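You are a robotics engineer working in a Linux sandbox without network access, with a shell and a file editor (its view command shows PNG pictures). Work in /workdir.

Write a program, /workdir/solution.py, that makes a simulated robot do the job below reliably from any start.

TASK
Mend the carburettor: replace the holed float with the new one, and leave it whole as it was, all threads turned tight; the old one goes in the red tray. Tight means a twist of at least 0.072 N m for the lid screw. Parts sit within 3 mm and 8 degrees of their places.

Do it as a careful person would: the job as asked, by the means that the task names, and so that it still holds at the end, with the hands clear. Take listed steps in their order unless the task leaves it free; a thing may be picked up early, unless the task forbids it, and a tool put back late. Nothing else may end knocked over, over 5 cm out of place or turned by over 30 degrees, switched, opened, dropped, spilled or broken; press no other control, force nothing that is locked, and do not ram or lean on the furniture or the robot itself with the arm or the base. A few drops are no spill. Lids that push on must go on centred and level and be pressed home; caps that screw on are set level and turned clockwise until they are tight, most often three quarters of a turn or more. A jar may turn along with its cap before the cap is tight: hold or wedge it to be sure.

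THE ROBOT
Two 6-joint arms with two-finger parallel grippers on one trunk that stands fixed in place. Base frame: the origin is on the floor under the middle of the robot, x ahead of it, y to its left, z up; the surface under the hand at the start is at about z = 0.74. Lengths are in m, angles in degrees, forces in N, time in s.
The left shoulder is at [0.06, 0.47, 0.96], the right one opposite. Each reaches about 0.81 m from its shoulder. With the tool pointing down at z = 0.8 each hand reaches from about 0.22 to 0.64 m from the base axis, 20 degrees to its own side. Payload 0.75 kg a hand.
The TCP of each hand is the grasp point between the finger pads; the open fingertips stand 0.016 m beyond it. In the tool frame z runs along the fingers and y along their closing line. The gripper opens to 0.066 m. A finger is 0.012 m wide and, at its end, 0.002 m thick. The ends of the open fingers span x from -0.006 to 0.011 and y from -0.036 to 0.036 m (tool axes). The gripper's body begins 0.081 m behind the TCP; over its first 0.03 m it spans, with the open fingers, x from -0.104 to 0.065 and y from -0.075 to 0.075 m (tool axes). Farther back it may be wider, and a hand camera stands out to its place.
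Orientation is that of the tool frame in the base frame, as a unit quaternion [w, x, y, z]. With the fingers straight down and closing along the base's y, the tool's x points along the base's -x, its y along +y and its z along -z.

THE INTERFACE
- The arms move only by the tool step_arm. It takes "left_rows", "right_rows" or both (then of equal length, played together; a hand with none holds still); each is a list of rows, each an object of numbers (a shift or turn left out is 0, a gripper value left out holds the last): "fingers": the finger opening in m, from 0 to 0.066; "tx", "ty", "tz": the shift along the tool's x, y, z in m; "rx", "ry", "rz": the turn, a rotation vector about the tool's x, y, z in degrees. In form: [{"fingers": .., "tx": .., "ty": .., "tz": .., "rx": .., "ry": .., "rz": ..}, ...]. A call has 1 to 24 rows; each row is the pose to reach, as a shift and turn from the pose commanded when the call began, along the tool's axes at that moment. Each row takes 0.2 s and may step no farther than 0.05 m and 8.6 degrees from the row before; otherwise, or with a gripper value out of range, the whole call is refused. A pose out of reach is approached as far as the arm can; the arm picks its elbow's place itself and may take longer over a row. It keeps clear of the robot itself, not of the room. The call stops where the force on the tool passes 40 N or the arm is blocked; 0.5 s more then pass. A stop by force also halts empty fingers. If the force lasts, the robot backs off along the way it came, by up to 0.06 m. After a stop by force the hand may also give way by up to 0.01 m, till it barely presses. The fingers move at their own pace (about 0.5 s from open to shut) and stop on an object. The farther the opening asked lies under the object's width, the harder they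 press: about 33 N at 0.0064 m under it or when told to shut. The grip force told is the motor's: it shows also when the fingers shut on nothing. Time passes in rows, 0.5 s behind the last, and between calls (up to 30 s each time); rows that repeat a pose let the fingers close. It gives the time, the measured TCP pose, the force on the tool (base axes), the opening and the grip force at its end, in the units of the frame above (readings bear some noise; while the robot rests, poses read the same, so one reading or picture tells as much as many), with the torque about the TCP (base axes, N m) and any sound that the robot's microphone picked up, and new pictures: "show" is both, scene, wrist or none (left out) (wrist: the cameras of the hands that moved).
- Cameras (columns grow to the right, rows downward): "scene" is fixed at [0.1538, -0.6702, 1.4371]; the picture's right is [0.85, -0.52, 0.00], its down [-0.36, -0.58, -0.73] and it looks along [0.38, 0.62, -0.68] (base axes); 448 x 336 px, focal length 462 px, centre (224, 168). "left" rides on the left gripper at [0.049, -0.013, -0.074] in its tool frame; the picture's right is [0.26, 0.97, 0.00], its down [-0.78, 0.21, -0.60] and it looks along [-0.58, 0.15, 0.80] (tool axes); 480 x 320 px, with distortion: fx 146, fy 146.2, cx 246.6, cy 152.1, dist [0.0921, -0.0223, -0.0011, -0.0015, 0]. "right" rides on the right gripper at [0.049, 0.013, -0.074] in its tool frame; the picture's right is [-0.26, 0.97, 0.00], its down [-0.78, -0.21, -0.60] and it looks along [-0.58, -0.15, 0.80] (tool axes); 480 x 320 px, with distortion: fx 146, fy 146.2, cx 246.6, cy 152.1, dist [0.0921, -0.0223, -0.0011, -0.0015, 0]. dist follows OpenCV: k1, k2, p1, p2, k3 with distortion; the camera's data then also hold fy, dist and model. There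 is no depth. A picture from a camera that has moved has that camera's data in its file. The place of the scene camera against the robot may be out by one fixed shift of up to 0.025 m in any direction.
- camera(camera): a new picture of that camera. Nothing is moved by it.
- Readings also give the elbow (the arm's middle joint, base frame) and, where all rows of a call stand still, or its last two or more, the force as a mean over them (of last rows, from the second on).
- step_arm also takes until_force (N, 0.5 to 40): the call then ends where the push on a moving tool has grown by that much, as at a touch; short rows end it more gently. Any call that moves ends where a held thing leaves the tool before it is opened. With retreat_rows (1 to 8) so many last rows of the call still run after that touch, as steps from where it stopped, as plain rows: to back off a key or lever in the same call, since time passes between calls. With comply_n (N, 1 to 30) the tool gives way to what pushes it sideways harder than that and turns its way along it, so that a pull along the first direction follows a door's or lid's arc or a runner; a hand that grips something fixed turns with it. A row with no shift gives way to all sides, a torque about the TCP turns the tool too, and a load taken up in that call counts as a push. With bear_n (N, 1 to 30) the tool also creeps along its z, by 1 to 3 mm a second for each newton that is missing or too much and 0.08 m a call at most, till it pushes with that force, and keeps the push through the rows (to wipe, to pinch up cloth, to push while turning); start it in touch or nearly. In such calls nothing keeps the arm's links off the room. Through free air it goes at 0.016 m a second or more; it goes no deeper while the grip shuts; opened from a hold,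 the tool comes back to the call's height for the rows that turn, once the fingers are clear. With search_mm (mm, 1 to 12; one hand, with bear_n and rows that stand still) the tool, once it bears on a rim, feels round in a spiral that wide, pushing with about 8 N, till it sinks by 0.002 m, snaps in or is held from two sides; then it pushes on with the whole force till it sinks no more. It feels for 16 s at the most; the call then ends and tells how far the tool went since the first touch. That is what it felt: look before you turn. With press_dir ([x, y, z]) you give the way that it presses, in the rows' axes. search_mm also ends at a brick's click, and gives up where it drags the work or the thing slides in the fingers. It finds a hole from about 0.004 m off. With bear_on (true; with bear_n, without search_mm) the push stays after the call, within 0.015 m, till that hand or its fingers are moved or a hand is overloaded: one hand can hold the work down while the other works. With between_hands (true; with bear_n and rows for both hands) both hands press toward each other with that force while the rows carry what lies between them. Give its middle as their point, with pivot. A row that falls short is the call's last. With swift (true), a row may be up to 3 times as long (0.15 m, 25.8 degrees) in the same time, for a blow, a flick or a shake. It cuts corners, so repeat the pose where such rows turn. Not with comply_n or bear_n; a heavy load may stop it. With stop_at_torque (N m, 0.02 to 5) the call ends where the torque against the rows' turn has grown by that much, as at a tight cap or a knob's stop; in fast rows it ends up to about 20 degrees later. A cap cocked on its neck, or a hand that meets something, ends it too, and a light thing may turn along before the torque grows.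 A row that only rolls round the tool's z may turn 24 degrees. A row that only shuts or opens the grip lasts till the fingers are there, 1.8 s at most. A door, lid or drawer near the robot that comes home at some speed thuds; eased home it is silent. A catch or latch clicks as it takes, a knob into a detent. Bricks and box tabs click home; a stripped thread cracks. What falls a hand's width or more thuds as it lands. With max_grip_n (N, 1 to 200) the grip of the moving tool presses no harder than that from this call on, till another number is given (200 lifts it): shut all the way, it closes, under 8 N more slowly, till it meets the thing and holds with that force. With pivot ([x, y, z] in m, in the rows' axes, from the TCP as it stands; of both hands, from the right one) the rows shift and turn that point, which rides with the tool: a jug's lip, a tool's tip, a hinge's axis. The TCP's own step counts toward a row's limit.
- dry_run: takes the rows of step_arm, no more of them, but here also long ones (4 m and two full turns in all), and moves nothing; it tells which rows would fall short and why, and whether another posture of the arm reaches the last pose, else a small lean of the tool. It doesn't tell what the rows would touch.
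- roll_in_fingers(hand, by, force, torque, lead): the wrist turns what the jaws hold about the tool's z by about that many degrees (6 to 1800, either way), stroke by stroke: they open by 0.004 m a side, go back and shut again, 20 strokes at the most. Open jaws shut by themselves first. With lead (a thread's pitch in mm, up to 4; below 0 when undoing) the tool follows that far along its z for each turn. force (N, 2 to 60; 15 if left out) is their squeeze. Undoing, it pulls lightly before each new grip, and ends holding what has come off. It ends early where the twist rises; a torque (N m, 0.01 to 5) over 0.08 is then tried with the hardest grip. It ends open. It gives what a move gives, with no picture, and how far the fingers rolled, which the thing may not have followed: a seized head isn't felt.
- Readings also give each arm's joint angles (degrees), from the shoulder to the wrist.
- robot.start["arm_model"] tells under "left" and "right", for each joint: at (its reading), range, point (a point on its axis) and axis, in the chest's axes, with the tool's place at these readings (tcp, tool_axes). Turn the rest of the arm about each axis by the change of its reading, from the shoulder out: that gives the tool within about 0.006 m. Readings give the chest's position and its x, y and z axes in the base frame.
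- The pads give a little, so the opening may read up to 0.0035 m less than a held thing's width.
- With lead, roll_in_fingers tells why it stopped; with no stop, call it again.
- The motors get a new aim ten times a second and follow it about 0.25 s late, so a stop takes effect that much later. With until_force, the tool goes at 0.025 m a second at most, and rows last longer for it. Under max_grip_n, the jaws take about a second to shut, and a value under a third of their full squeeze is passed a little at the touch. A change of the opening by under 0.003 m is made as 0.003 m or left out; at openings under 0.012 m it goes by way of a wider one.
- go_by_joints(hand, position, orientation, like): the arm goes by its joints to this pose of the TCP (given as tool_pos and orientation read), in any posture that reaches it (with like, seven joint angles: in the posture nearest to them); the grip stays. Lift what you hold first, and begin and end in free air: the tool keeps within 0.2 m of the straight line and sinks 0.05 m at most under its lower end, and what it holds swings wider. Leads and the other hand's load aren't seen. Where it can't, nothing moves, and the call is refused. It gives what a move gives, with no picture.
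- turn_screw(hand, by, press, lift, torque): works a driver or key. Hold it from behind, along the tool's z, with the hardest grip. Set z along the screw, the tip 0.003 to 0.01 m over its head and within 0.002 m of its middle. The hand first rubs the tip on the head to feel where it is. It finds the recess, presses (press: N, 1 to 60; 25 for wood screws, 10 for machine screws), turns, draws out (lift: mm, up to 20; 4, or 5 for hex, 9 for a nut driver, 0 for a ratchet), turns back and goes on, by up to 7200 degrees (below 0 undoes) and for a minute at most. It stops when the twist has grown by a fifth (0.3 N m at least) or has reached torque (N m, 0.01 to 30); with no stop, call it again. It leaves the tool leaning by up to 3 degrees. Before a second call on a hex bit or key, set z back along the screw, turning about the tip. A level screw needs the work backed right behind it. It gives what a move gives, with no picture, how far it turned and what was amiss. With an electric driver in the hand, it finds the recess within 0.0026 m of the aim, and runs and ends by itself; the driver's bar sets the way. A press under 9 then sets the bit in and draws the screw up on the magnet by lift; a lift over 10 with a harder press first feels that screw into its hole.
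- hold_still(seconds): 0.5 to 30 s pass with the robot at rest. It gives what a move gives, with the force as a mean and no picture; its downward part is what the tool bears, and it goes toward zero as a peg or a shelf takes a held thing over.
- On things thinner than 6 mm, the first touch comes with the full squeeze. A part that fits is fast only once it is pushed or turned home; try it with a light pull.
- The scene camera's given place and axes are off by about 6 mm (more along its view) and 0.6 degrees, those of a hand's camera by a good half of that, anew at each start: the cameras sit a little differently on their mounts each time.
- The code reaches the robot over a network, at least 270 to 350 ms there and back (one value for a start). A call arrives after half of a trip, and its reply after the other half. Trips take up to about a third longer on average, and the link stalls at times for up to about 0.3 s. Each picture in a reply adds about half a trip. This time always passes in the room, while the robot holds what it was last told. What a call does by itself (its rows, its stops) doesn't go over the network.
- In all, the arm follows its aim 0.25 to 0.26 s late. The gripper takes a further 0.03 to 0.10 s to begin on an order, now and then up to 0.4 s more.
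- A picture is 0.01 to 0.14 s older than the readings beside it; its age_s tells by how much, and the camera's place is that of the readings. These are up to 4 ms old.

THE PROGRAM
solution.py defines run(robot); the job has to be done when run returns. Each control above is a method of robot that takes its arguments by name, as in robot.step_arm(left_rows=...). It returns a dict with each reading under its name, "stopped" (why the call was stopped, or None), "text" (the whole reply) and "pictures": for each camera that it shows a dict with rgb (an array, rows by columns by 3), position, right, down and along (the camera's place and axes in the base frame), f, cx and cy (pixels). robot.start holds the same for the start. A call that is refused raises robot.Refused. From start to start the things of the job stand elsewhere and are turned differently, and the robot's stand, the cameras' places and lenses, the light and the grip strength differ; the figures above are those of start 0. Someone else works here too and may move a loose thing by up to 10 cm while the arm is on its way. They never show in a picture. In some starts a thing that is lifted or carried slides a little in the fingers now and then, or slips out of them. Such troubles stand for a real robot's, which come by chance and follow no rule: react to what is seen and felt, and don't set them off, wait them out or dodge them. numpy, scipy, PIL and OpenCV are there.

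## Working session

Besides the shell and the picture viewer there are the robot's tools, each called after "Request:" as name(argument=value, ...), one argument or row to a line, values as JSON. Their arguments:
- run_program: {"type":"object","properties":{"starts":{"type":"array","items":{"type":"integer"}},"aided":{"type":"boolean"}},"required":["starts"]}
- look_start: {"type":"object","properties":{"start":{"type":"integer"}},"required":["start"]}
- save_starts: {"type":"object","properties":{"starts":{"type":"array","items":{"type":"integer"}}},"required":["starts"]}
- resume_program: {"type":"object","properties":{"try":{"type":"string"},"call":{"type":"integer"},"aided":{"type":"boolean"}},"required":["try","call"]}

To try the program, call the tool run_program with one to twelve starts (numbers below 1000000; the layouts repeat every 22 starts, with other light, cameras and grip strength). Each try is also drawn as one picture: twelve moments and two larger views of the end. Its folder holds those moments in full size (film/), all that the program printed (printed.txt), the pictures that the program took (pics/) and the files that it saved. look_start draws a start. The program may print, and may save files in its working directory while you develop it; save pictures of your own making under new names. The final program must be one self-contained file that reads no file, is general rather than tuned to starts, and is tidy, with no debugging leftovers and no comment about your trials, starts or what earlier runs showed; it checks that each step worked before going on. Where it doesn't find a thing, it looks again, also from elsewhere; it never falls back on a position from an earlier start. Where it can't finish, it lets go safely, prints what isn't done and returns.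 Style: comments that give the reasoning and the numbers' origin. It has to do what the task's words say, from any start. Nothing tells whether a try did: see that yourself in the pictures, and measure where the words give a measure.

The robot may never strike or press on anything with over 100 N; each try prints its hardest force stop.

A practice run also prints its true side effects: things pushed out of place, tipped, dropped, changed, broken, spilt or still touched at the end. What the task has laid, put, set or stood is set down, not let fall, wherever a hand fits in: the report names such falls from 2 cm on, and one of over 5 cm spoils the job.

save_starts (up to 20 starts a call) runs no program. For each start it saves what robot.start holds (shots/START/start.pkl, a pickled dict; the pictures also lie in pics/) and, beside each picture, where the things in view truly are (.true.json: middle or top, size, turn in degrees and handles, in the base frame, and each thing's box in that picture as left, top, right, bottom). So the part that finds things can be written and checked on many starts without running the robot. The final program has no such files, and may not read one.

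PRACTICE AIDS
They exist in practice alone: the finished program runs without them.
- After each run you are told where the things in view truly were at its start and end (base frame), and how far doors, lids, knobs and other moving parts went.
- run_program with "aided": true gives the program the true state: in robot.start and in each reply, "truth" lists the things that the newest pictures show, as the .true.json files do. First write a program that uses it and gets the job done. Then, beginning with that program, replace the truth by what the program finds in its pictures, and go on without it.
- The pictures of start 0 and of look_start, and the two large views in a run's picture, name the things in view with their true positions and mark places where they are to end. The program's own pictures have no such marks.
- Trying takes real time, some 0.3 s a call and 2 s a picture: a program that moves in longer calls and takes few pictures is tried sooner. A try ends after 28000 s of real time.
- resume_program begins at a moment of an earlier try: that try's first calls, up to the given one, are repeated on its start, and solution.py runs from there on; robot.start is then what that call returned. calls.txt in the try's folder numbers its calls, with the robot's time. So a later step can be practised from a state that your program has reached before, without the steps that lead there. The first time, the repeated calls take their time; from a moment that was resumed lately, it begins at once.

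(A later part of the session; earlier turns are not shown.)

```bash
cd /workdir && cat src/c_models.py src/d_arm.py
```

```text
# -------------------------------------------------------------------- models
# Sizes in mm, measured by fitting these shapes to close pictures from many sides.
# The work frame has its origin on the bench under the middle of the float
# chamber, x toward the brass cap, y along the lid's two screws and z up.

RIM = 64.0         # top of the chamber's flange, where the lid lies
LID_TOP = 5.0      # above the rim: the face under the screw heads
BOSS_TOP = 25.0    # above the rim: the boss that the lid is lifted by
SCREW_Y = 31.0     # the screws stand this far to either side
SPIGOT = 4.0       # how far the lid reaches into the chamber


def diamond(radius, ear, low, high):
    return np.vstack([drum(radius, low, high)] + [drum(ear, low, high, 0, y, 16) for y in (-SCREW_Y, SCREW_Y)])


def pipe(*stations):
    """Part of the air passage, along y, from (radius, y) stations."""
    return np.vstack([ring(r, y, 52, 46, 16)[:, [0, 2, 1]] for r, y in stations])


BODY = [
    Solid(box((-36, 81), (-51.9, 61.2), (0, 4.7)), "blue"),
    *[Solid(drum(5.9, 4.7, 8.8, x, y, 12), "grey") for x in (-25.5, 15.6) for y in (-41.5, 51)],
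    Solid(box((32.8, 71.8), (42.5, 51.4), (4.7, 64)), "blue"),
    Solid(drum(15, 4.7, 26), "blue", outline=False),
    Solid(drum(23.2, 25.4, 53), "grey"),
    Solid(diamond(23.5, 6.7, 53, RIM), "grey"),
    Solid(drum(14.8, 80.1, 86.8, 52.1, -0.3), "brass"),
    Solid(drum(2.8, 86, 99, 52, 0, 8), "brass", outline=False),
    Solid(drum(12.5, 45, 81, 52, 0, 16), "grey", outline=False),
    Solid(pipe((15.5, 42), (15.5, -25))),
    Solid(pipe((15.5, -22), (21, -44))),
    Solid(box((15, 45), (-9, 9), (30, 52))),
]

# The lid's frame lies in its under face.
NIPPLE = Solid(drum(3.5, BOSS_TOP, 37, sides=16), "brass", outline=False)
LID = [
    Solid(diamond(23.5, 7, 0, LID_TOP), "grey"),
    Solid(drum(11.5, LID_TOP, BOSS_TOP), "grey"),
    Solid(drum(17.5, -SPIGOT, 0), "grey"),
    NIPPLE,
]
SEAT = shift(z=RIM * MM)


# A screw's frame lies in the under face of its head.
SHANK = 10.0
SHANK_RADIUS = 2.0
HEAD_RADIUS = 4.1
SCREW = [Solid(np.vstack([drum(HEAD_RADIUS, 0, 2.8, sides=24), ring(3, 4.9, sides=24)]), "brass"),
         Solid(drum(SHANK_RADIUS, -SHANK, 0, sides=16), "brass")]

# The frames of these lie in their under faces.
FLOAT = [Solid(np.vstack([ring(15.5, 0), drum(17, 1.5, 24.5), ring(15.5, 26)]), "brass"),
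         Solid(drum(5.2, 26, 47), "brass")]
DULL_FLOAT = [Solid(s.points / MM) for s in FLOAT]
CHAMBER_FLOOR = 30.0
TRAY = [Solid(np.vstack([box((-55, 55), (-41, 41), (0, 22)), box((-51, 51), (-45, 45), (0, 22))]), "red")]
TRAY_FLOOR = 4.0
BLOCK_TOP = 12.0
BLOCK = [Solid(np.vstack([box((-35, 35), (-13.5, 13.5), (0, BLOCK_TOP)),
                          box((-32.5, 32.5), (-16, 16), (0, BLOCK_TOP))]), "wood")]
BLOCK_HOLE = 18.0  # its two holes lie this far from its middle
BLOCK_LIFT = 2.2   # a screw's head stands this far over it


def match_screw(picture, camera, poses, length):
    """The one of many nearby poses at which a screw best covers the brass in a picture; None if none does.

    A screw is some 12 pixels wide and full of highlights, so its patch says more than its edges do.
    The head shows as a disc, and the `length` of shank that is in sight as a bar with round ends.
    """
    seen = inverse(camera) @ np.array(poses)
    heads, tips = (picture.project(seen[:, :3, 3] + seen[:, :3, 2] * z) for z in (1.7 * MM, -length))
    steps = np.arange(-18, 18.01, 0.6)
    window = heads.mean(0) + np.stack(np.meshgrid(steps, steps), -1)
    # Dark brass shows best in its hue; highlights are pale in hue, but still far more green than blue.
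    hue = -picture.sample(window, chroma(cv2.GaussianBlur(picture.rgb, (0, 0), 0.6)))[..., 1]
    yellow = hue + picture.sample(window) @ (0, 1, -1) / 60
    ground, peak = np.percentile(yellow, (75, 99))  # a screw fills about a tenth of the window
    brass = 5 * (yellow - ground) / max(peak - ground, 0.6) - 2
    scale = picture.focal[0] * MM / seen[:, 2, 3].mean()
    offsets, bars = window.reshape(-1, 2) - heads[:, None], (tips - heads)[:, None]
    shares = np.clip((offsets * bars).sum(2) / np.maximum((bars ** 2).sum(2), 1e-6), 0, 1)
    inside = np.maximum(HEAD_RADIUS * scale - np.linalg.norm(offsets, axis=2),
                        SHANK_RADIUS * scale - np.linalg.norm(offsets - shares[..., None] * bars, axis=2))
    scores = np.clip(inside + 0.5, 0, 1) @ np.clip(brass, -1, 1).ravel()
    return poses[np.argmax(scores)] if scores.max() > 0 else None


def moved(solids, T):
    return [Solid(apply(T, s.points) / MM, s.colour, s.outline) for s in solids]


# A finger in the tool's frame, with its pad in the plane y = 0.
FINGERTIPS = MM * np.array([3, 0, 14])  # the middle of their last 4 mm
FINGER_EDGES = MM * np.array([
    [(9.1, 3.2, 13.1), (14.1, 13.0, -11.0)],    # along its back
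    [(6.5, 0.2, 16.0), (0.9, 0.1, 15.8)],       # across its tip
    [(-1.9, 0.2, 13.8), (-16.0, 4.1, -26.0)],   # along its pad, far from the camera
])
FINGER_HULLS = [
    np.vstack([box((-2, 9.5), (-1, 3), (17,)), box((-16, 17), (2, 18), (-20,))]),
    np.vstack([box((-16, 17), (2, 18), (-20,)), box((-24, 26), (5, 45), (-42,)), box((25,), (4, 45), (-25,))]),
    box((-30, 26), (4, 45), (-42, -80)),
]
FINGERS = {side: [Solid(hull * (1, side, 1)) for hull in FINGER_HULLS] for side in (-1, 1)}


def finger_outline(picture, mount, opening):
    """Points along the fingers' straight edges (tool frame), with their outward normals in the picture."""
    points, normals = [], []
    to_camera = inverse(mount)
    for side in (-1, 1):
        for (a, b), count, outward in zip(FINGER_EDGES, (14, 4, 20), (-side, side, side)):
            line = (np.linspace(a, b, count) + (0, opening / 2, 0)) * (1, side, 1)
            along = unit(np.gradient(picture.project(apply(to_camera, line)), axis=0))
            points.append(line)
            normals.append(along[:, ::-1] * (-1, 1) * outward)
    return np.vstack(points), np.vstack(normals)


def fit_mount(nominal, shots):
    """Find the camera's true place on the hand from (picture, opening) shots of the fingers, the widest first.

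    Returns the mount and the share of the fingers' outline that was matched.
    """
    def mount_of(values):
        return shift(*values[3:]) @ nominal @ small_move(np.r_[values[:3], 0, 0, 0])

    def difference(a, b):
        """The fingers are grey and may be as bright as the bench, so hue counts more than brightness."""
        step = a - b
        return np.linalg.norm(step - 0.7 * step.mean(-1, keepdims=True), axis=-1)

    # A mount is off by up to about 10 mm, too far to match edges at once: try a grid first.
    steps = np.arange(-12, 12.1, 1.5) * MM
    grid = np.stack(np.meshgrid(steps, steps, steps), -1).reshape(-1, 3)
    score = -(grid ** 2).sum(1) / (12 * MM) ** 2
    for picture, opening in shots:
        points, normals = finger_outline(picture, nominal, opening)
        pixels = picture.project(apply(inverse(nominal), points[None] - grid[:, None]))
        inner, outer = (picture.sample(pixels + k * normals) for k in (-2, 2))
        # Beside a finger lies the same background as in the widest shot; beside one of its facets it doesn't.
        changed = difference(outer, shots[0][0].sample(pixels + 2 * normals))
        score += (np.minimum(difference(inner, outer), 15) - np.minimum(changed, 15)).sum(1) / 15
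    values = np.r_[0, 0, 0, grid[np.argmax(score)]]

    prior = np.diag(1 / np.array([np.radians(0.3)] * 3 + [4 * MM] * 3) ** 2)
    for reach in (3, 2, 1.5, 1.5):
        matches = []
        for picture, opening in shots:
            points, normals = finger_outline(picture, mount_of(values), opening)
            pixels = picture.project(apply(inverse(mount_of(values)), points))
            offsets = np.arange(-reach - 1.5, reach + 1.51, 0.5)
            colours = picture.profiles(pixels, normals, offsets)
            rise = difference(colours[:, 4:], colours[:, :-4])
            index = np.argmax(rise[:, 1:-1], 1) + 1
            edges = pixels + normals * (offsets[index + 2] + peak_offsets(rise, index, 0.5))[:, None]
            found = picture.shows(pixels) & (rise.max(1) > 6)
            matches.append((picture, points[found], edges[found], normals[found]))

        def misses(v):
            to_camera = inverse(mount_of(v))
            return np.concatenate([((picture.project(apply(to_camera, points)) - edges) * normals).sum(1)
                                   for picture, points, edges, normals in matches])

        values, _, _ = robust_steps(misses, values, prior, max(reach / 6, 0.3))
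    return mount_of(values), (np.abs(misses(values)) < 0.7).sum() / (len(shots) * len(points))


# ----------------------------------------------------------------------- arms

DOWN = pose(np.diag([-1.0, 1.0, -1.0]))  # fingers down, closing along y, camera on the robot's side
OPEN = 0.066
BENCH_HEIGHT = 0.74
CRUISE = 0.165  # height of the TCP at which a held float clears the carburettor (0.1 m) by 15 mm
ELBOW, ELBOW_SLOPE = 35, 0.6
UPRIGHT_REACH = 0.58  # from the shoulder, with the fingers straight down


class Failure(Exception):
    """A step of the job that could not be done."""


class Mishap(Failure):
    """Something that a fresh look and another attempt may put right."""


def hand_pose(point, yaw, lean=0.0, pad=(0.0, 0.0, 0.0)):
    """The tool with its `pad` at a point, and its fingers leaning toward `yaw` about their closing line."""
    return shift(*point) @ turn("z", yaw) @ turn("y", -lean) @ DOWN @ shift(*-np.asarray(pad))


class Arm:
    """One arm: its kinematics, what its readings are off by, and its joints' friction.

    All poses given to it and by it are true poses of the tool in the work frame.
    """

    JOINTS = [0, 1, 3, 4, 5, 6]  # the third of the seven listed joints is fixed
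    # These two were fitted to the joints' readings in free moves.
    DEAD_BAND = np.array([0.31, 0.76, 0.38, 0.1, 0.1, 0.3])  # degrees by which its aim must lead a joint to move it
    SAG = 4.0  # degrees that the shoulder hangs lower for each metre of reach
    STRETCH = np.array([0, 1.1, -2.1, 0, 1, 0])  # joint turns that just lengthen the arm, whose two links are alike
    # What the readings are off by: six joint offsets (degrees), a shift, and a
    # small turn and shift of the tool that holds only nearby.
    NEARBY = np.array([np.radians(0.2)] * 3 + [0.5 * MM] * 3)
    DOUBT = np.r_[1.0, 1.0, 1.0, 2.5, 2.5, 2.5, 25 * MM, 25 * MM, 12 * MM, NEARBY]

    def __init__(self, robot, hand):
        self.robot, self.hand = robot, hand
        model = robot.start["arm_model"][hand]
        chest = pose(np.array(robot.start["chest axes"], float).T, robot.start["chest position"])
        self.axes = unit(np.array(model["axis"])[self.JOINTS] @ chest[:3, :3].T)
        self.pivots = apply(chest, np.array(model["point"])[self.JOINTS])
        self.zero = np.array(model["at"])[self.JOINTS]
        self.limits = np.array(model["range"])[self.JOINTS]
        u, _, vt = np.linalg.svd(np.array(model["tool_axes"]).T)
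        self.rest = chest @ pose(u @ vt, model["tcp"])
        self.origin = np.array([0.0, 0.0, BENCH_HEIGHT])  # of the work frame, in the base frame
        self.error = np.zeros(15)
        self.doubt = np.diag(self.DOUBT ** 2)
        self.droop = np.zeros(6)  # how far the joints rest from their aims, beyond friction and SAG
        self.side = 1 if hand == "left" else -1
        self.held = None
        self.read = None
        self.take(robot.start)
        self.command = self.aim(self.joints, np.zeros(6))  # the pose from which the robot counts the next rows
        self.mount = inverse(self.read) @ Picture(robot.start["pictures"][hand]).read

    # -- kinematics

    def forward(self, joints):
        """Tool pose in the base frame, and its turn and shift (tool axes) per degree of each joint."""
        turns = Rotation.from_rotvec(self.axes * np.radians(joints - self.zero)[:, None]).as_matrix()
        T, axes, pivots = np.eye(4), [], []
        for rot, axis, pivot in zip(turns, self.axes, self.pivots):
            axes.append(T[:3, :3] @ axis)
            pivots.append(apply(T, pivot))
            T = T @ pose(rot, pivot - rot @ pivot)
        T = T @ self.rest
        slopes = np.c_[axes @ T[:3, :3], np.cross(axes, T[:3, 3] - pivots) @ T[:3, :3]]
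        return T, np.radians(slopes.T)

    def solve(self, T, joints):
        """Joints for a tool pose in the base frame, from a guess; None if there are none."""
        weight = np.array([0.2] * 3 + [1.0] * 3)
        for _ in range(40):
            here, slopes = self.forward(joints)
            miss, slopes = as_six(inverse(here) @ T) * weight, slopes * weight[:, None]
            if np.linalg.norm(miss) < 2e-5:
                return joints
            step = np.linalg.solve(slopes.T @ slopes + 1e-9 * np.eye(6), slopes.T @ miss)
            joints = joints + step * min(1.0, 20 / np.abs(step).max())
            joints[2] = max(joints[2], self.limits[2, 0])  # the elbow stays bent upward
        return None

    def offset(self, points):
        """Level way from the shoulder to points in the work frame."""
        return np.asarray(points)[..., :2] + (self.origin - self.error[6:9] - self.pivots[0])[:2]

    def distance(self, points):
        return np.linalg.norm(self.offset(points), axis=-1)

    def bearing(self, point):
        x, y = self.offset(point)
        return float(np.degrees(np.arctan2(y, x)))

    def posture(self, target):
        """Joints for a target, or None unless they are well within their ranges."""
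        goal = shift(*(self.origin - self.error[6:9])) @ target
        waist = self.bearing(target[:3, 3])
        roll = wrap(waist - yaw_of(target @ DOWN))
        sense = np.sign(self.axes[0, 2])  # the left arm counts these two joints the other way round
        joints = self.solve(goal, np.array([sense * waist, 40, 60, 0, 80, sense * roll]))
        if joints is None:
            return None
        joints = joints - self.error[:6]
        low, high = self.limits[:, 0] + 4, self.limits[:, 1] - 4
        # The straighter the elbow, the more the tool's height wanders, so the hand rather leans a little more.
        low[2] = max(ELBOW - ELBOW_SLOPE * tilt_of(target @ DOWN), 18)
        return joints if np.all((joints > low) & (joints < high)) else None

    def tip(self, T):
        """Where the foot of the held thing, or else the middle of the fingertips, is with the tool at T."""
        return apply(T @ self.held.hold, (0, 0, -self.held.foot)) if self.held else apply(T, FINGERTIPS)

    def leant(self, target, degrees, swing=0.0):
        """The target, leant about its tip away from the shoulder, or `swing` degrees beside that way."""
        about = shift(*self.tip(target)) @ turn("z", self.bearing(self.tip(target)) + swing)
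        return about @ turn("y", -degrees) @ inverse(about) @ target

    def within_reach(self, target):
        """The target, leant outward just as far as the arm needs."""
        lean = next((lean for lean in range(0, 46, 3) if self.posture(self.leant(target, lean)) is not None), None)
        if lean is None:
            raise Mishap(f"the {self.hand} hand cannot reach that far")
        for less in (1.5, 0.8, 0.4, 0.2):
            if lean and self.posture(self.leant(target, lean - less)) is not None:
                lean -= less
        return self.leant(target, lean)

    def above(self, target, height):
        """The pose at a height on the best way down to a target.

        Going straight down, the heavy joints hardly move, so they stick and slip and the
        tool ends 2 mm off. If the hand straightens up meanwhile, by a degree in 6 mm,
        they all slide steadily, and it ends within about half a millimetre.
        """
        return shift(z=height) @ self.leant(target, min(height / 0.0055, 7), 25 * self.side)

    def view_of(self, point, height, swing=0.0):
        """The steepest pose, with the TCP at a height, from which the camera sees a point on the bench."""
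        for lean in range(0, 49, 3):
            rot = (turn("z", self.bearing(point)) @ turn("y", -lean) @ turn("z", swing) @ DOWN)[:3, :3]
            # The picture is clear from 12 degrees behind the tool's axis to the fingertips, 30 degrees ahead of it.
            ray, camera = rot @ (-np.tan(np.radians(10)), 0, 1), rot @ self.mount[:3, 3]
            view = pose(rot, np.r_[point[:2], 0] + ray * (height + camera[2]) / ray[2] - camera)
            joints = self.posture(view)
            if joints is not None and joints[2] > 35:
                return view
        return self.within_reach(view)

    # -- readings

    def take(self, reply):
        before = self.read
        w, x, y, z = reply[self.hand + "_orientation"]
        self.read = pose(Rotation.from_quat([x, y, z, w]).as_matrix(), reply[self.hand + "_tool_pos"])
        self.joints = np.array(reply[self.hand + "_joint angles"], float)[self.JOINTS]
        self.opening = reply[self.hand + "_gripper_width"]
        self.grip = reply[self.hand + "_grasp_force"]
        self.force = np.array(reply[self.hand + "_ft_force"])
        if before is not None:
            # The part of the error that holds only nearby fades over some 6 cm or 60 degrees.
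            way = inverse(before) @ self.read
            kept = np.exp(-np.linalg.norm(way[:3, 3]) / 0.06 - angle_of(way) / 60 - 0.05)
            fade = np.r_[np.ones(9), np.full(6, kept)]
            self.error = self.error * fade
            self.doubt = self.doubt * np.outer(fade, fade) + np.diag((1 - fade ** 2) * self.DOUBT ** 2)

    def tool(self, error=None):
        """Where the tool truly is."""
        error = self.error if error is None else error
        bend = self.forward(self.joints + error[:6])[0] @ inverse(self.forward(self.joints)[0])
        return shift(*(error[6:9] - self.origin)) @ bend @ self.read @ small_move(error[9:])

    def camera(self):
        return self.tool() @ self.mount

    def fingers(self):
        """The fingers as solids in the camera's frame."""
        return [(solid, inverse(self.mount) @ shift(y=side * self.opening / 2))
                for side, solids in FINGERS.items() for solid in solids]

    def look(self):
        data = self.robot.camera(camera=self.hand)["pictures"][self.hand]
        return Picture(data)

    def locate(self, picture, solids, others=(), reaches=(4, 3, 2)):
        """Learn the tool's true pose from a picture of solids that stand in the work frame."""
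        tool = self.tool()
        slopes = np.array([as_six(inverse(tool) @ self.tool(self.error + 1e-6 * e)) / 1e-6
                           for e in np.eye(15)]).T
        fit = fit_model(picture, solids, lambda v: inverse(tool @ small_move(v) @ self.mount),
                        slopes @ self.doubt @ slopes.T, self.fingers() + list(others), reaches)
        fit.used = fit.matched >= 25 and fit.share >= 0.6
        if fit.used:
            self.doubt = np.linalg.inv(np.linalg.inv(self.doubt) + slopes.T @ fit.information @ slopes)
            self.error = self.error + self.doubt @ slopes.T @ (fit.pull + fit.information @ fit.values)
        return fit

    # -- moves

    def play(self, rows, **options):
        reply = self.robot.step_arm(**{self.hand + "_rows": rows}, **options)
        self.take(reply)
        if reply["stopped"]:
            self.command = self.aim(self.joints, np.zeros(6))
        if self.held and self.opening < 3 * MM:  # nothing is held by a part so thin
            thing, self.held = self.held, None
            thing.dropped = True
            raise Mishap(f"the {thing.name} slipped out of the fingers")
        return reply

    def set_fingers(self, opening):
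        self.play([{"fingers": float(opening)}] * 2)

    def aim(self, joints, lead):
        """The pose that has to be commanded to hold these joints with their aims ahead by `lead`."""
        reach = np.linalg.norm((self.forward(joints)[0][:3, 3] - self.pivots[0])[:2])
        aims = joints + lead + self.droop - self.SAG * reach * np.eye(6)[1]
        return self.read @ inverse(self.forward(self.joints)[0]) @ self.forward(aims)[0]

    def lead(self):
        """How far each joint's aim is ahead of it now."""
        way = as_six(inverse(self.aim(self.joints, 0)) @ self.command)
        return np.clip(np.linalg.solve(self.forward(self.joints)[1], way), -8, 8)

    def drive(self, path, leads, fingers=None, **options):
        """Play joint changes `path`, with each joint's aim led by `leads`."""
        back, rows = inverse(self.command), []
        for change, lead in zip(path, leads):
            self.command = self.command if lead is None else self.aim(self.joints + change, lead)
            six = as_six(back @ self.command)
            rows.append(dict(zip(("rx", "ry", "rz", "tx", "ty", "tz"), map(float, np.r_[np.degrees(six[:3]), six[3:]]))))
            if fingers is not None:
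                rows[-1]["fingers"] = float(fingers)
        return self.play(rows, **options)

    def learn(self, before, leads):
        """Put down to droop whatever a free move ended off by, beyond what friction explains."""
        lead, gone = self.lead(), self.joints - before
        # The robot's aims stray by a millimetre or two along the arm, anew in each move, so that part counts little.
        # It shows in the wrist, which has hardly any friction.
        stray = self.STRETCH * (lead[4] - leads[4])
        expected = np.where(gone * np.sign(leads) > 0.25, leads, np.clip(lead - stray, -self.DEAD_BAND, self.DEAD_BAND))
        self.droop = self.droop + 0.5 * (lead - stray - expected) + 0.15 * stray

    def move(self, target, fingers=None, pace=0.025, touching=False):
        """Go straight to a pose, `pace` metres a row at most, with the joints' friction taken up."""
        here = self.tool()
        way = as_six(inverse(here) @ target)
        length = max(np.linalg.norm(way[3:]) / pace, np.degrees(np.linalg.norm(way[:3])) / 6.5)
        if length > 18:
            reply = self.move(here @ small_move(way / 2), fingers, pace)
            return reply if reply["stopped"] else self.move(target, fingers, pace, touching)
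        # The last rows are short, or the arm would slide on past its aim.
        steps = np.r_[np.ones(int(np.ceil(length))), 0.5, 0.2]
        first = self.joints + self.error[:6]
        start, joints = self.forward(first)[0], [first]
        for share in np.cumsum(steps) / steps.sum():
            joints.append(self.solve(start @ small_move(way * share), joints[-1]))
            if joints[-1] is None:
                raise Mishap(f"the {self.hand} hand cannot reach that far")
        path = np.array(joints) - first
        pushes = np.diff(path, axis=0) / (steps / steps.sum())[:, None]
        leads = self.DEAD_BAND * np.clip(pushes / 0.05, -1, 1)
        before = self.joints
        reply = self.drive(path, np.vstack([leads[:1], leads]), fingers)
        if not touching and not reply["stopped"]:
            self.learn(before, leads[-1])
        return reply

    def relax(self):
        """Stop pressing on what the tool has come down on."""
        self.drive([np.zeros(6)] * 2, [self.lead() / 2, np.zeros(6)])

    def travel(self, target, fingers=None):
        """Go to a pose: over the top of everything on the bench, unless it is straight up or down."""
        ends = [self.tool(), target] if np.linalg.norm((target - self.tool())[:2, 3]) > 0.012 else []
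        stops = [self.within_reach(shift(z=CRUISE - T[2, 3]) @ T) for T in ends if T[2, 3] < CRUISE - 0.01]
        for stop in stops + [target]:
            if self.move(stop, fingers)["stopped"]:
                raise Mishap(f"the {self.hand} arm met something on its way")

    def miss(self, target):
        """Turn and shift from the tool to a target, in the tool's axes."""
        return as_six(inverse(self.tool()) @ target)

    def change_to(self, target):
        """What the joints have to turn by to reach a nearby pose."""
        first = self.joints + self.error[:6]
        joints = self.solve(self.forward(first)[0] @ inverse(self.tool()) @ target, first)
        if joints is None:
            raise Mishap(f"the {self.hand} hand cannot reach that far")
        return joints - first

    def swivel(self, rest, point, degrees, fingers, pace=20.0):
        """Set the fingers, then turn about the upright through the tool's `point`, and end with the tips pressed down.

        `rest` is the pose at which they touch. The wrist alone steers, leaning by
        a degree or so, since the other joints cannot be moved by so little.
        """
        first, here = self.joints + self.error[:6], self.tool()
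        base = here @ inverse(self.forward(first)[0])

        def state(change):
            T = base @ self.forward(first + change)[0]
            return np.r_[apply(T, point)[:2] / MM, yaw_of(T @ inverse(here))]

        start, end = state(np.zeros(6)), np.r_[apply(rest, point)[:2] / MM, degrees]
        # Near the end of its reach the elbow wanders beyond its dead band, and then has to come back.
        homing = self.change_to(rest) * (1, 1, 1, 0, 0, 0)
        slip = homing * (0, 1, 1, 0, 0, 0) * (1 - self.DEAD_BAND[2] / max(abs(homing[2]), self.DEAD_BAND[2]))
        path = [np.zeros(6)]
        count = max(int(np.ceil(abs(degrees) / pace)), 2)
        for goal in np.linspace(start, end, count + 1)[1:]:
            change = path[-1] + slip / count
            for _ in range(3):
                now = state(change)
                slopes = np.array([(state(change + 0.01 * e) - now) / 0.01 for e in np.eye(6)[3:]]).T
                change[3:] += np.linalg.solve(slopes, goal - now)
            path.append(change)
        # Shoulder and elbow press with some 3 N. Open tips would drag the hand about, so they are eased meanwhile.
        down = self.forward(first)[1][5] * (0, 1, 1, 0, 0, 0)
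        friction = self.DEAD_BAND * np.sign(down)
        pressed = homing - slip + friction + 0.6 * down / abs(down[1])
        turning = homing - slip - 0.3 * friction if fingers else pressed
        wrist = [self.DEAD_BAND * np.clip(step / 0.05, -1, 1) for step in np.diff(path, axis=0)]
        # The first row does not move, so it lasts until the fingers are there.
        leads = [None] + [turning + lead for lead in wrist] + [pressed + wrist[-1]] * (2 if fingers else 1)
        path += path[-1:] * (len(leads) - len(path))
        return self.drive(path, leads, fingers, swift=pace > 8)
```

```bash
cd /workdir && cat src/e_things.py
```

```text
# --------------------------------------------------------------------- things

class Thing:
    """A loose thing: its shape, how it is gripped, and where it is."""

    def __init__(self, name, solids, grip_height=0.0, pad=(0, 0, 0), width=0.0, opening=0.0):
        self.name, self.solids = name, solids
        self.grip_height = grip_height * MM  # this point of its axis goes to ...
        self.pad = np.array(pad) * MM        # ... this point between the fingertips
        self.width, self.opening = width * MM, opening * MM
        self.points = np.vstack([solid.points for solid in solids])
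        self.foot = -self.points[:, 2].min()  # how far it reaches below its frame
        self.size = np.ptp(self.points, axis=0)
        self.radius = np.linalg.norm(self.points[:, :2], axis=1).max()
        self.pose = None   # where it stands, if that is known
        self.hold = None   # its pose in the tool, while a hand has it
        self.yaw = 0.0     # as last seen, to tell its two alike ends apart
        self.seated = False   # in its place on the carburettor
        self.dropped = False  # so that it may lie any way up

    def grip_point(self, T):
        return apply(T, (0, 0, self.grip_height))

    def resting(self, T):
        """A pose raised or lowered until the thing just touches the bench."""
        return shift(z=-apply(T, self.points)[:, 2].min()) @ T


class Screw(Thing):
    PITCH = 0.7 * MM   # an M4 thread
    TRAVEL = 3.5 * MM  # how far the head rises until the thread lets go

    def __init__(self, side):
        # The fingertips, which are centred at x = 3 mm, come down to 1.7 mm above the head's under face.
        super().__init__("left screw" if side > 0 else "right screw", SCREW, 3.7, (3, 0, 14), 7.7, 14)
        self.side = side
        self.lift = 0.0    # of its head over the lid
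        self.owed = None   # slow strokes that it still needs to be tight
        self.arm = None    # the one that turns it
        self.in_block = False


class Bench:
    """What is known of the bench and the things on it, and how the hand cameras find it out."""

    CELL = 5 * MM
    EXTENT = 0.36  # things farther from the carburettor belong to another job
    # Points to look at, round the carburettor, when searching.
    VIEWS = MM * np.array([(0, 0), (20, 130), (30, -150), (-130, 0), (110, 120), (110, -90),
                           (-120, 160), (-100, -200), (40, 240), (60, -260)])

    def __init__(self):
        self.lid = Thing("lid", LID, 17, (2, 0, 11), 22.5, 40)
        self.old_float = Thing("holed float", DULL_FLOAT, 40, (2, 0, 9), 10.2, 25)
        self.new_float = Thing("new float", FLOAT, 40, (2, 0, 9), 10.2, 30)
        self.block = Thing("screw block", BLOCK)
        self.tray = Thing("red tray", TRAY)
        self.screws = [Screw(-1), Screw(1)]
        self.things = [self.lid, self.old_float, self.new_float, self.block, self.tray, *self.screws]
        self.lid.pose, self.old_float.pose = SEAT, shift(z=CHAMBER_FLOOR * MM)
        for thing in (self.lid, self.old_float, *self.screws):
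            thing.seated = True
        xs, ys = np.arange(-0.3, 0.2, self.CELL), np.arange(-0.35, 0.35, self.CELL)
        self.cells = np.stack(np.meshgrid(xs, ys, [0.0], indexing="ij"), -1)[:, :, 0]
        self.bare = np.zeros(self.cells.shape[:2], bool)

    # -- where things are

    def lid_hole(self, screw):
        return SEAT @ shift(y=screw.side * SCREW_Y * MM, z=LID_TOP * MM)

    def block_hole(self, screw):
        return self.block.pose @ shift(x=screw.side * BLOCK_HOLE * MM, z=BLOCK_TOP * MM)

    def place_of(self, arm, thing):
        if thing is arm.held:
            return arm.tool() @ thing.hold
        if thing in self.screws and thing.seated:
            return self.lid_hole(thing) @ shift(z=thing.lift)
        if thing in self.screws and thing.in_block and self.block.pose is not None:
            return self.block_hole(thing) @ shift(z=BLOCK_LIFT * MM)
        return thing.pose

    def solids(self, arm, *without):
        """The known things in the frame of an arm's camera."""
        to_camera = inverse(arm.camera())
        places = [(thing, self.place_of(arm, thing)) for thing in self.things if thing not in without]
        return [(solid, to_camera @ T) for thing, T in places if T is not None for solid in thing.solids]

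    def surroundings(self, arm, *without):
        """All that may hide something or stand behind it."""
        to_camera = inverse(arm.camera())
        return self.solids(arm, *without) + [(solid, to_camera) for solid in BODY] + arm.fingers()

    # -- looking

    def locate(self, arm, picture, reaches):
        """Learn the arm's true pose from the carburettor, which is bolted down."""
        if self.lid.seated:
            return arm.locate(picture, BODY + moved(LID, self.lid.pose), self.solids(arm, self.lid), reaches)
        return arm.locate(picture, BODY, self.solids(arm), reaches)

    def look(self, arm):
        picture = arm.look()
        picture.located = any(self.locate(arm, picture, reaches).used for reaches in ((4, 3, 2), (9, 6, 4, 3, 2)))
        picture.names = colour_names(picture, arm.camera())
        if arm.tool()[2, 3] > 0.13:
            self.map_bare(arm, picture)
        return picture

    def find_carburettor(self, arm):
        """Put the work frame on the blue patch that has the carburettor's outline.

        The engine's base and the leaflet's drawings are blue too, but fail the outline.
        """
        picture, camera = arm.look(), arm.camera()
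        names = colour_names(picture, camera)
        best, most, origins = None, 40, [arm.origin]
        for plate, length, width in patches(picture, camera, names == "blue", 0.005, gap=9):
            if 0.07 < length < 0.2 and width > 0.04:
                origins.append(arm.origin + (plate[:3, 3] - BODY[0].points.mean(0)) * (1, 1, 0))
        for origin in origins:
            trial = copy.copy(arm)
            trial.origin = origin
            fit = self.locate(trial, picture, (12, 8, 5, 3, 2))
            if fit.used and fit.matched > most:
                best, most = trial, fit.matched
        if best:
            arm.origin, arm.error, arm.doubt = best.origin, best.error, best.doubt
        return best is not None

    def fit_thing(self, arm, picture, thing, guess, reaches):
        """The pose of a thing near a guess and how much outline bears it out; None if it isn't there."""
        # The arm's idea of the bench's height and level is better than what a small outline tells of them.
        spread, needed, share = [0.005, 0.005, 0.15, 8 * MM, 8 * MM, 0.3 * MM], 12, 0.6
        if thing.dropped:  # with more freedom, wrong poses fit more easily
            spread, needed, share = [0.1, 0.1, 0.3, 5 * MM, 5 * MM, 1.5 * MM], 18, 0.7
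        riders = [screw for screw in self.screws if screw.in_block] if thing is self.block else []
        others, to_camera = self.surroundings(arm, thing, *riders), inverse(arm.camera())

        def place(v):
            return shift(*v[3:]) @ guess @ small_move(v * (1, 1, 1, 0, 0, 0))

        fit = fit_model(picture, thing.solids, lambda v: to_camera @ place(v), spread, others, reaches)
        scene = [(solid, to_camera @ place(fit.values)) for solid in thing.solids] + others
        if fit.matched >= needed and fit.share >= share and colour_share(picture, scene, len(thing.solids)) >= 0.55:
            return place(fit.values), fit.matched * fit.share ** 2
        return None

    def guesses(self, arm, picture, thing):
        """Poses in which a thing might make the patches of its colour."""
        long_way = 90 * (thing.size[1] > thing.size[0] + MM)
        mask = picture.names == thing.solids[0].colour
        for patch, length, width in patches(picture, arm.camera(), mask, thing.size[2] / 2):
            sizes = np.array([length, width]) / np.sort(thing.size[:2])[::-1]
            if 0.6 < sizes.min() and sizes.max() < 2.2 and np.linalg.norm(patch[:2, 3]) < self.EXTENT:
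                yaw = thing.yaw + wrap(yaw_of(patch) - long_way - thing.yaw, 180)
                yield thing.resting(shift(*patch[:3, 3]) @ turn("z", yaw))
                for heading in range(0, 360, 30) if thing.dropped else []:
                    yield thing.resting(patch @ turn("z", heading) @ turn("y", 90) @ shift(z=-0.4 * thing.size[2]))

    def dropped_lid_guesses(self, arm, picture):
        """The poses of the lid that best cover the grey round a speck of brass, which may be its nipple.

        Much on the bench is grey, and the lid may lie right against it.
        """
        # On its side the lid rests on its boss and a straight edge of its flange.
        upright = [turn("z", self.lid.yaw + yaw) for yaw in range(-90, 90, 15)]
        lying = [turn("z", heading) @ turn("y", 121) @ turn("z", roll)
                 for heading in range(0, 360, 15) for roll in (-32, 0, 32)]
        poses = [self.lid.resting(T) for T in upright + lying]
        poses = np.array(poses + [SEAT @ T for T in upright if self.chamber_covered(arm, picture)])
        nipples, camera = poses[:, :3] @ np.r_[NIPPLE.points.mean(0), 1], arm.camera()
        light = picture.rgb.mean(2)
        grey = (picture.names == "grey") & (light > 0.7 * np.median(light[picture.names == "bench"]))
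        best = []
        for ray in picture.rays(brass_specks(picture, grey)) @ camera[:3, :3].T:
            guesses = []
            for T, nipple in zip(poses, nipples):
                T = shift(*camera[:3, 3] + ray * (nipple[2] - camera[2, 3]) / ray[2] - nipple) @ T
                if ray[2] < 0 and np.linalg.norm(T[:2, 3]) < (self.EXTENT if T[2, 3] < 0.04 else 0.025):
                    guesses.append((shape_score(picture, grey, LID[:-1], inverse(camera) @ T), T))
            best += sorted(guesses, key=lambda guess: -guess[0])[:4]
        return [T for _, T in sorted(best, key=lambda guess: -guess[0])[:16]]

    def chamber_covered(self, arm, picture):
        """Whether the chamber's mouth shows as grey and bright as the flange round it."""
        points = MM * np.array([ring(radius, RIM) for radius in (21, 15, 11, 6)])
        pixels = np.clip(picture.project(apply(inverse(arm.camera()), points)), 0, picture.size - 1)
        columns, rows = np.moveaxis(pixels.round().astype(int), -1, 0)
        light, grey = picture.rgb[rows, columns].mean(2), picture.names[rows, columns] == "grey"
        return np.mean(grey[1:] & (light[1:] > np.median(light[0]) / 2)) > 0.45

    def spot(self, arm, picture, thing):
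        """Find a loose thing: where it was last, or else anywhere in the picture."""
        def fits(guesses, reaches):
            return [fit for fit in (self.fit_thing(arm, picture, thing, T, reaches) for T in guesses) if fit]

        found = []
        if thing.pose is not None and not thing.dropped:
            found = fits([thing.resting(shift(*thing.pose[:3, 3]) @ turn("z", thing.yaw))], (6, 4, 3, 2))
        if thing is self.lid and thing.dropped:
            found = fits(self.dropped_lid_guesses(arm, picture), (6, 4, 3, 2))
        elif not found:
            found = fits(self.guesses(arm, picture, thing), (8, 5, 3, 2))
        if found:
            thing.pose = max(found, key=lambda fit: fit[1])[0]
            thing.yaw = yaw_of(thing.pose)
        return bool(found)

    def search(self, arm, thing):
        """Look round the bench for a thing, beginning where it was last; returns whether it was found."""
        def seen_at(point, height):
            arm.travel(arm.view_of(point, height), fingers=None if arm.held else 0.02)
            return self.spot(arm, self.look(arm), thing)

        last = [] if thing.pose is None else [thing.pose[:2, 3]]
        for point in last + list(self.VIEWS):
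            # Which way up a thing lies is sure only from close above.
            if seen_at(point, 0.2) and (not thing.dropped or seen_at(thing.pose[:2, 3], 0.15)):
                return True
        thing.pose = None
        return False

    def fit_hold(self, arm, picture):
        """Measure how the held thing sits in the fingers. The pads leave it free to slide and to tip between them."""
        thing = arm.held
        about = shift(*thing.pad)
        # Tipping and sliding along the line of sight look much alike, so it counts
        # as upright as it was picked up unless that leaves the outline unexplained.
        stages = [(0.015, (3, 2, 2)), (0.3, (8, 5, 3, 2, 2))]
        others, needed = self.surroundings(arm, thing), 15
        if thing is self.lid:
            stages, needed = [(tipping, (6,) + reaches) for tipping, reaches in stages], 30

        def hold(v):
            return about @ small_move(v) @ inverse(about) @ thing.hold

        for tipping, reaches in stages:
            spread = [0.003, tipping, 0.12 if thing is self.lid else 0.01, 2 * MM, 0.3 * MM, 1.2 * MM]
            fit = fit_model(picture, thing.solids, lambda v: inverse(arm.mount) @ hold(v), spread, others, reaches, 2.0)
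            if fit.matched >= needed and fit.share >= 0.6:
                thing.hold = hold(fit.values)
                return True
        return False

    def spot_lid(self, arm):
        """Measure how the lid lies on the chamber, to about a degree; returns whether it lies flat."""
        picture, lid, fits = arm.look(), self.lid, []
        lid.seated, last = False, lid.pose
        for yaw in (0, -12, 12, -24, 24, -36, 36):
            trial, lid.pose = copy.copy(arm), SEAT @ turn("z", yaw)
            if self.locate(trial, picture, (6, 4, 3, 2)).used:
                seen = inverse(trial.camera()) @ lid.pose
                fit = fit_model(picture, LID, lambda v: seen @ small_move(v), [0.05, 0.05, 0.15, 1.5 * MM, 1.5 * MM, 2 * MM],
                                self.surroundings(trial, lid), (7, 4, 3, 2, 2))
                fits.append((fit.share * (fit.matched >= 25), turn("z", yaw) @ small_move(fit.values), trial))
                if fits[-1][0] > 0.9:
                    break
        share, off, trial = max(fits, key=lambda fit: fit[0], default=(0, None, None))
        lid.seated, lid.pose = True, last
        if share < 0.6:
            return False
        arm.error, arm.doubt = trial.error, trial.doubt
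        flat = tilt_of(off) < 3 and np.linalg.norm(off[:3, 3]) < 2 * MM
        lid.pose = SEAT @ (turn("z", yaw_of(off)) if flat else off)
        return flat

    def head_lift(self, arm, picture, hole):
        """How far a screw's head stands over the mouth of a hole, to about 0.5 mm; None if there is no head."""
        poses = [hole @ shift(x=x, z=z) for x in MM * np.arange(-1.5, 1.6, 0.3) for z in MM * np.arange(-3, 9, 0.2)]
        T = match_screw(picture, arm.camera(), poses, 0.0)
        return None if T is None else T[2, 3] - hole[2, 3]

    def spot_screw(self, arm, picture, screw):
        """Find a parked screw within 6 mm of where it should stand; returns whether it is there."""
        for reach in (6 * MM, 1 * MM):
            steps = np.linspace(-reach, reach, 15)
            T = match_screw(picture, arm.camera(), [shift(x, y) @ screw.pose for x in steps for y in steps],
                            MM * (BLOCK_LIFT if screw.in_block else SHANK))
            if T is None:
                return False
            screw.pose = T
        return True

    def fit_screw_hold(self, arm, picture):
        """Measure where along the pads the held screw sits. It is too small for its tipping to show."""
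        screw = arm.held
        holds = [shift(x=x) @ screw.hold for x in MM * np.arange(-4, 4.1, 0.2)]
        hold = match_screw(picture, arm.mount, holds, SHANK * MM)
        screw.hold = screw.hold if hold is None else hold

    # -- free room

    def map_bare(self, arm, picture):
        """Note which cells of the bench show nothing but bench."""
        points = apply(inverse(arm.camera()), self.cells.reshape(-1, 3))
        pixels = picture.project(points)
        seen = np.flatnonzero(picture.shows(pixels) & (points[:, 2] > 0.1) & (np.linalg.norm(points, axis=1) < 0.45))
        solids = self.surroundings(arm)
        for margin in ((5, 5), (5, -5), (-5, 5), (-5, -5), (0, 0)):  # known things' edges blur into the bench
            seen = seen[first_hits(picture.rays(pixels[seen] + margin), solids)[0] < 0]
        # The screwdriver's shaft mirrors the bench's colour, but shows as a thin line.
        light = picture.rgb.mean(2).astype(np.uint8)
        line = np.abs(np.log((cv2.GaussianBlur(light, (3, 3), 0) + 10.0) / (cv2.medianBlur(light, 15) + 10.0))) > 0.2
        plain = cv2.erode(((picture.names == "bench") & ~line).astype(np.uint8), np.ones((3, 3), np.uint8))
        columns, rows = pixels[seen].round().astype(int).T
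        self.bare.flat[seen] = plain[rows, columns]

    def room(self, moving):
        """For each cell, the distance to the nearest thing other than `moving`, or to what hasn't been seen."""
        room = cv2.distanceTransform(np.pad(self.bare, 1).astype(np.uint8), cv2.DIST_L2, 5)[1:-1, 1:-1] * self.CELL
        for thing in self.things:
            if thing is not moving and thing.pose is not None:
                beyond = np.abs(apply(inverse(thing.pose), self.cells)[..., :2]) - thing.size[:2] / 2
                room = np.minimum(room, np.linalg.norm(np.maximum(beyond, 0), axis=-1))
        return room

    def free_spot(self, thing, arms, lean=0.0, hand=(0.0, 0.0, 0.0)):
        """A free place for a thing, as easy as may be for the given arms to reach.

        The first arm sets it down, leaning outward by `lean`, with its gripper's body `hand` away from the place.
        """
        room, needed = self.room(thing), max(thing.radius, 0.025) + 0.01
        near, hand_near = (np.linalg.norm(self.cells + way - BODY[0].points.mean(0), axis=-1) for way in (0, hand))
        # The hand needs more room beside the carburettor, which is taller than the fingers are long.
        cost = 0.3 * near + 3 * np.maximum(0.14 - np.minimum(near, hand_near), 0) - np.minimum(room, needed + 0.025)
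        cost += sum(3 * np.maximum(arm.distance(self.cells) - UPRIGHT_REACH + 0.02, 0) for arm in arms)
        # Nearer than this, the leaning hand would come in line with the forearm, where the wrist cannot steer.
        cost += 9 * np.maximum(0.3 + 0.0085 * lean - arms[0].distance(self.cells), 0)
        cost[(room < needed) | (self.cells[..., 0] > 0.04)] = np.inf  # the leaflet stands behind
        if np.isinf(cost.min()):
            return None
        return shift(*self.cells.reshape(-1, 3)[np.argmin(cost)]) @ shift(z=thing.foot)
```

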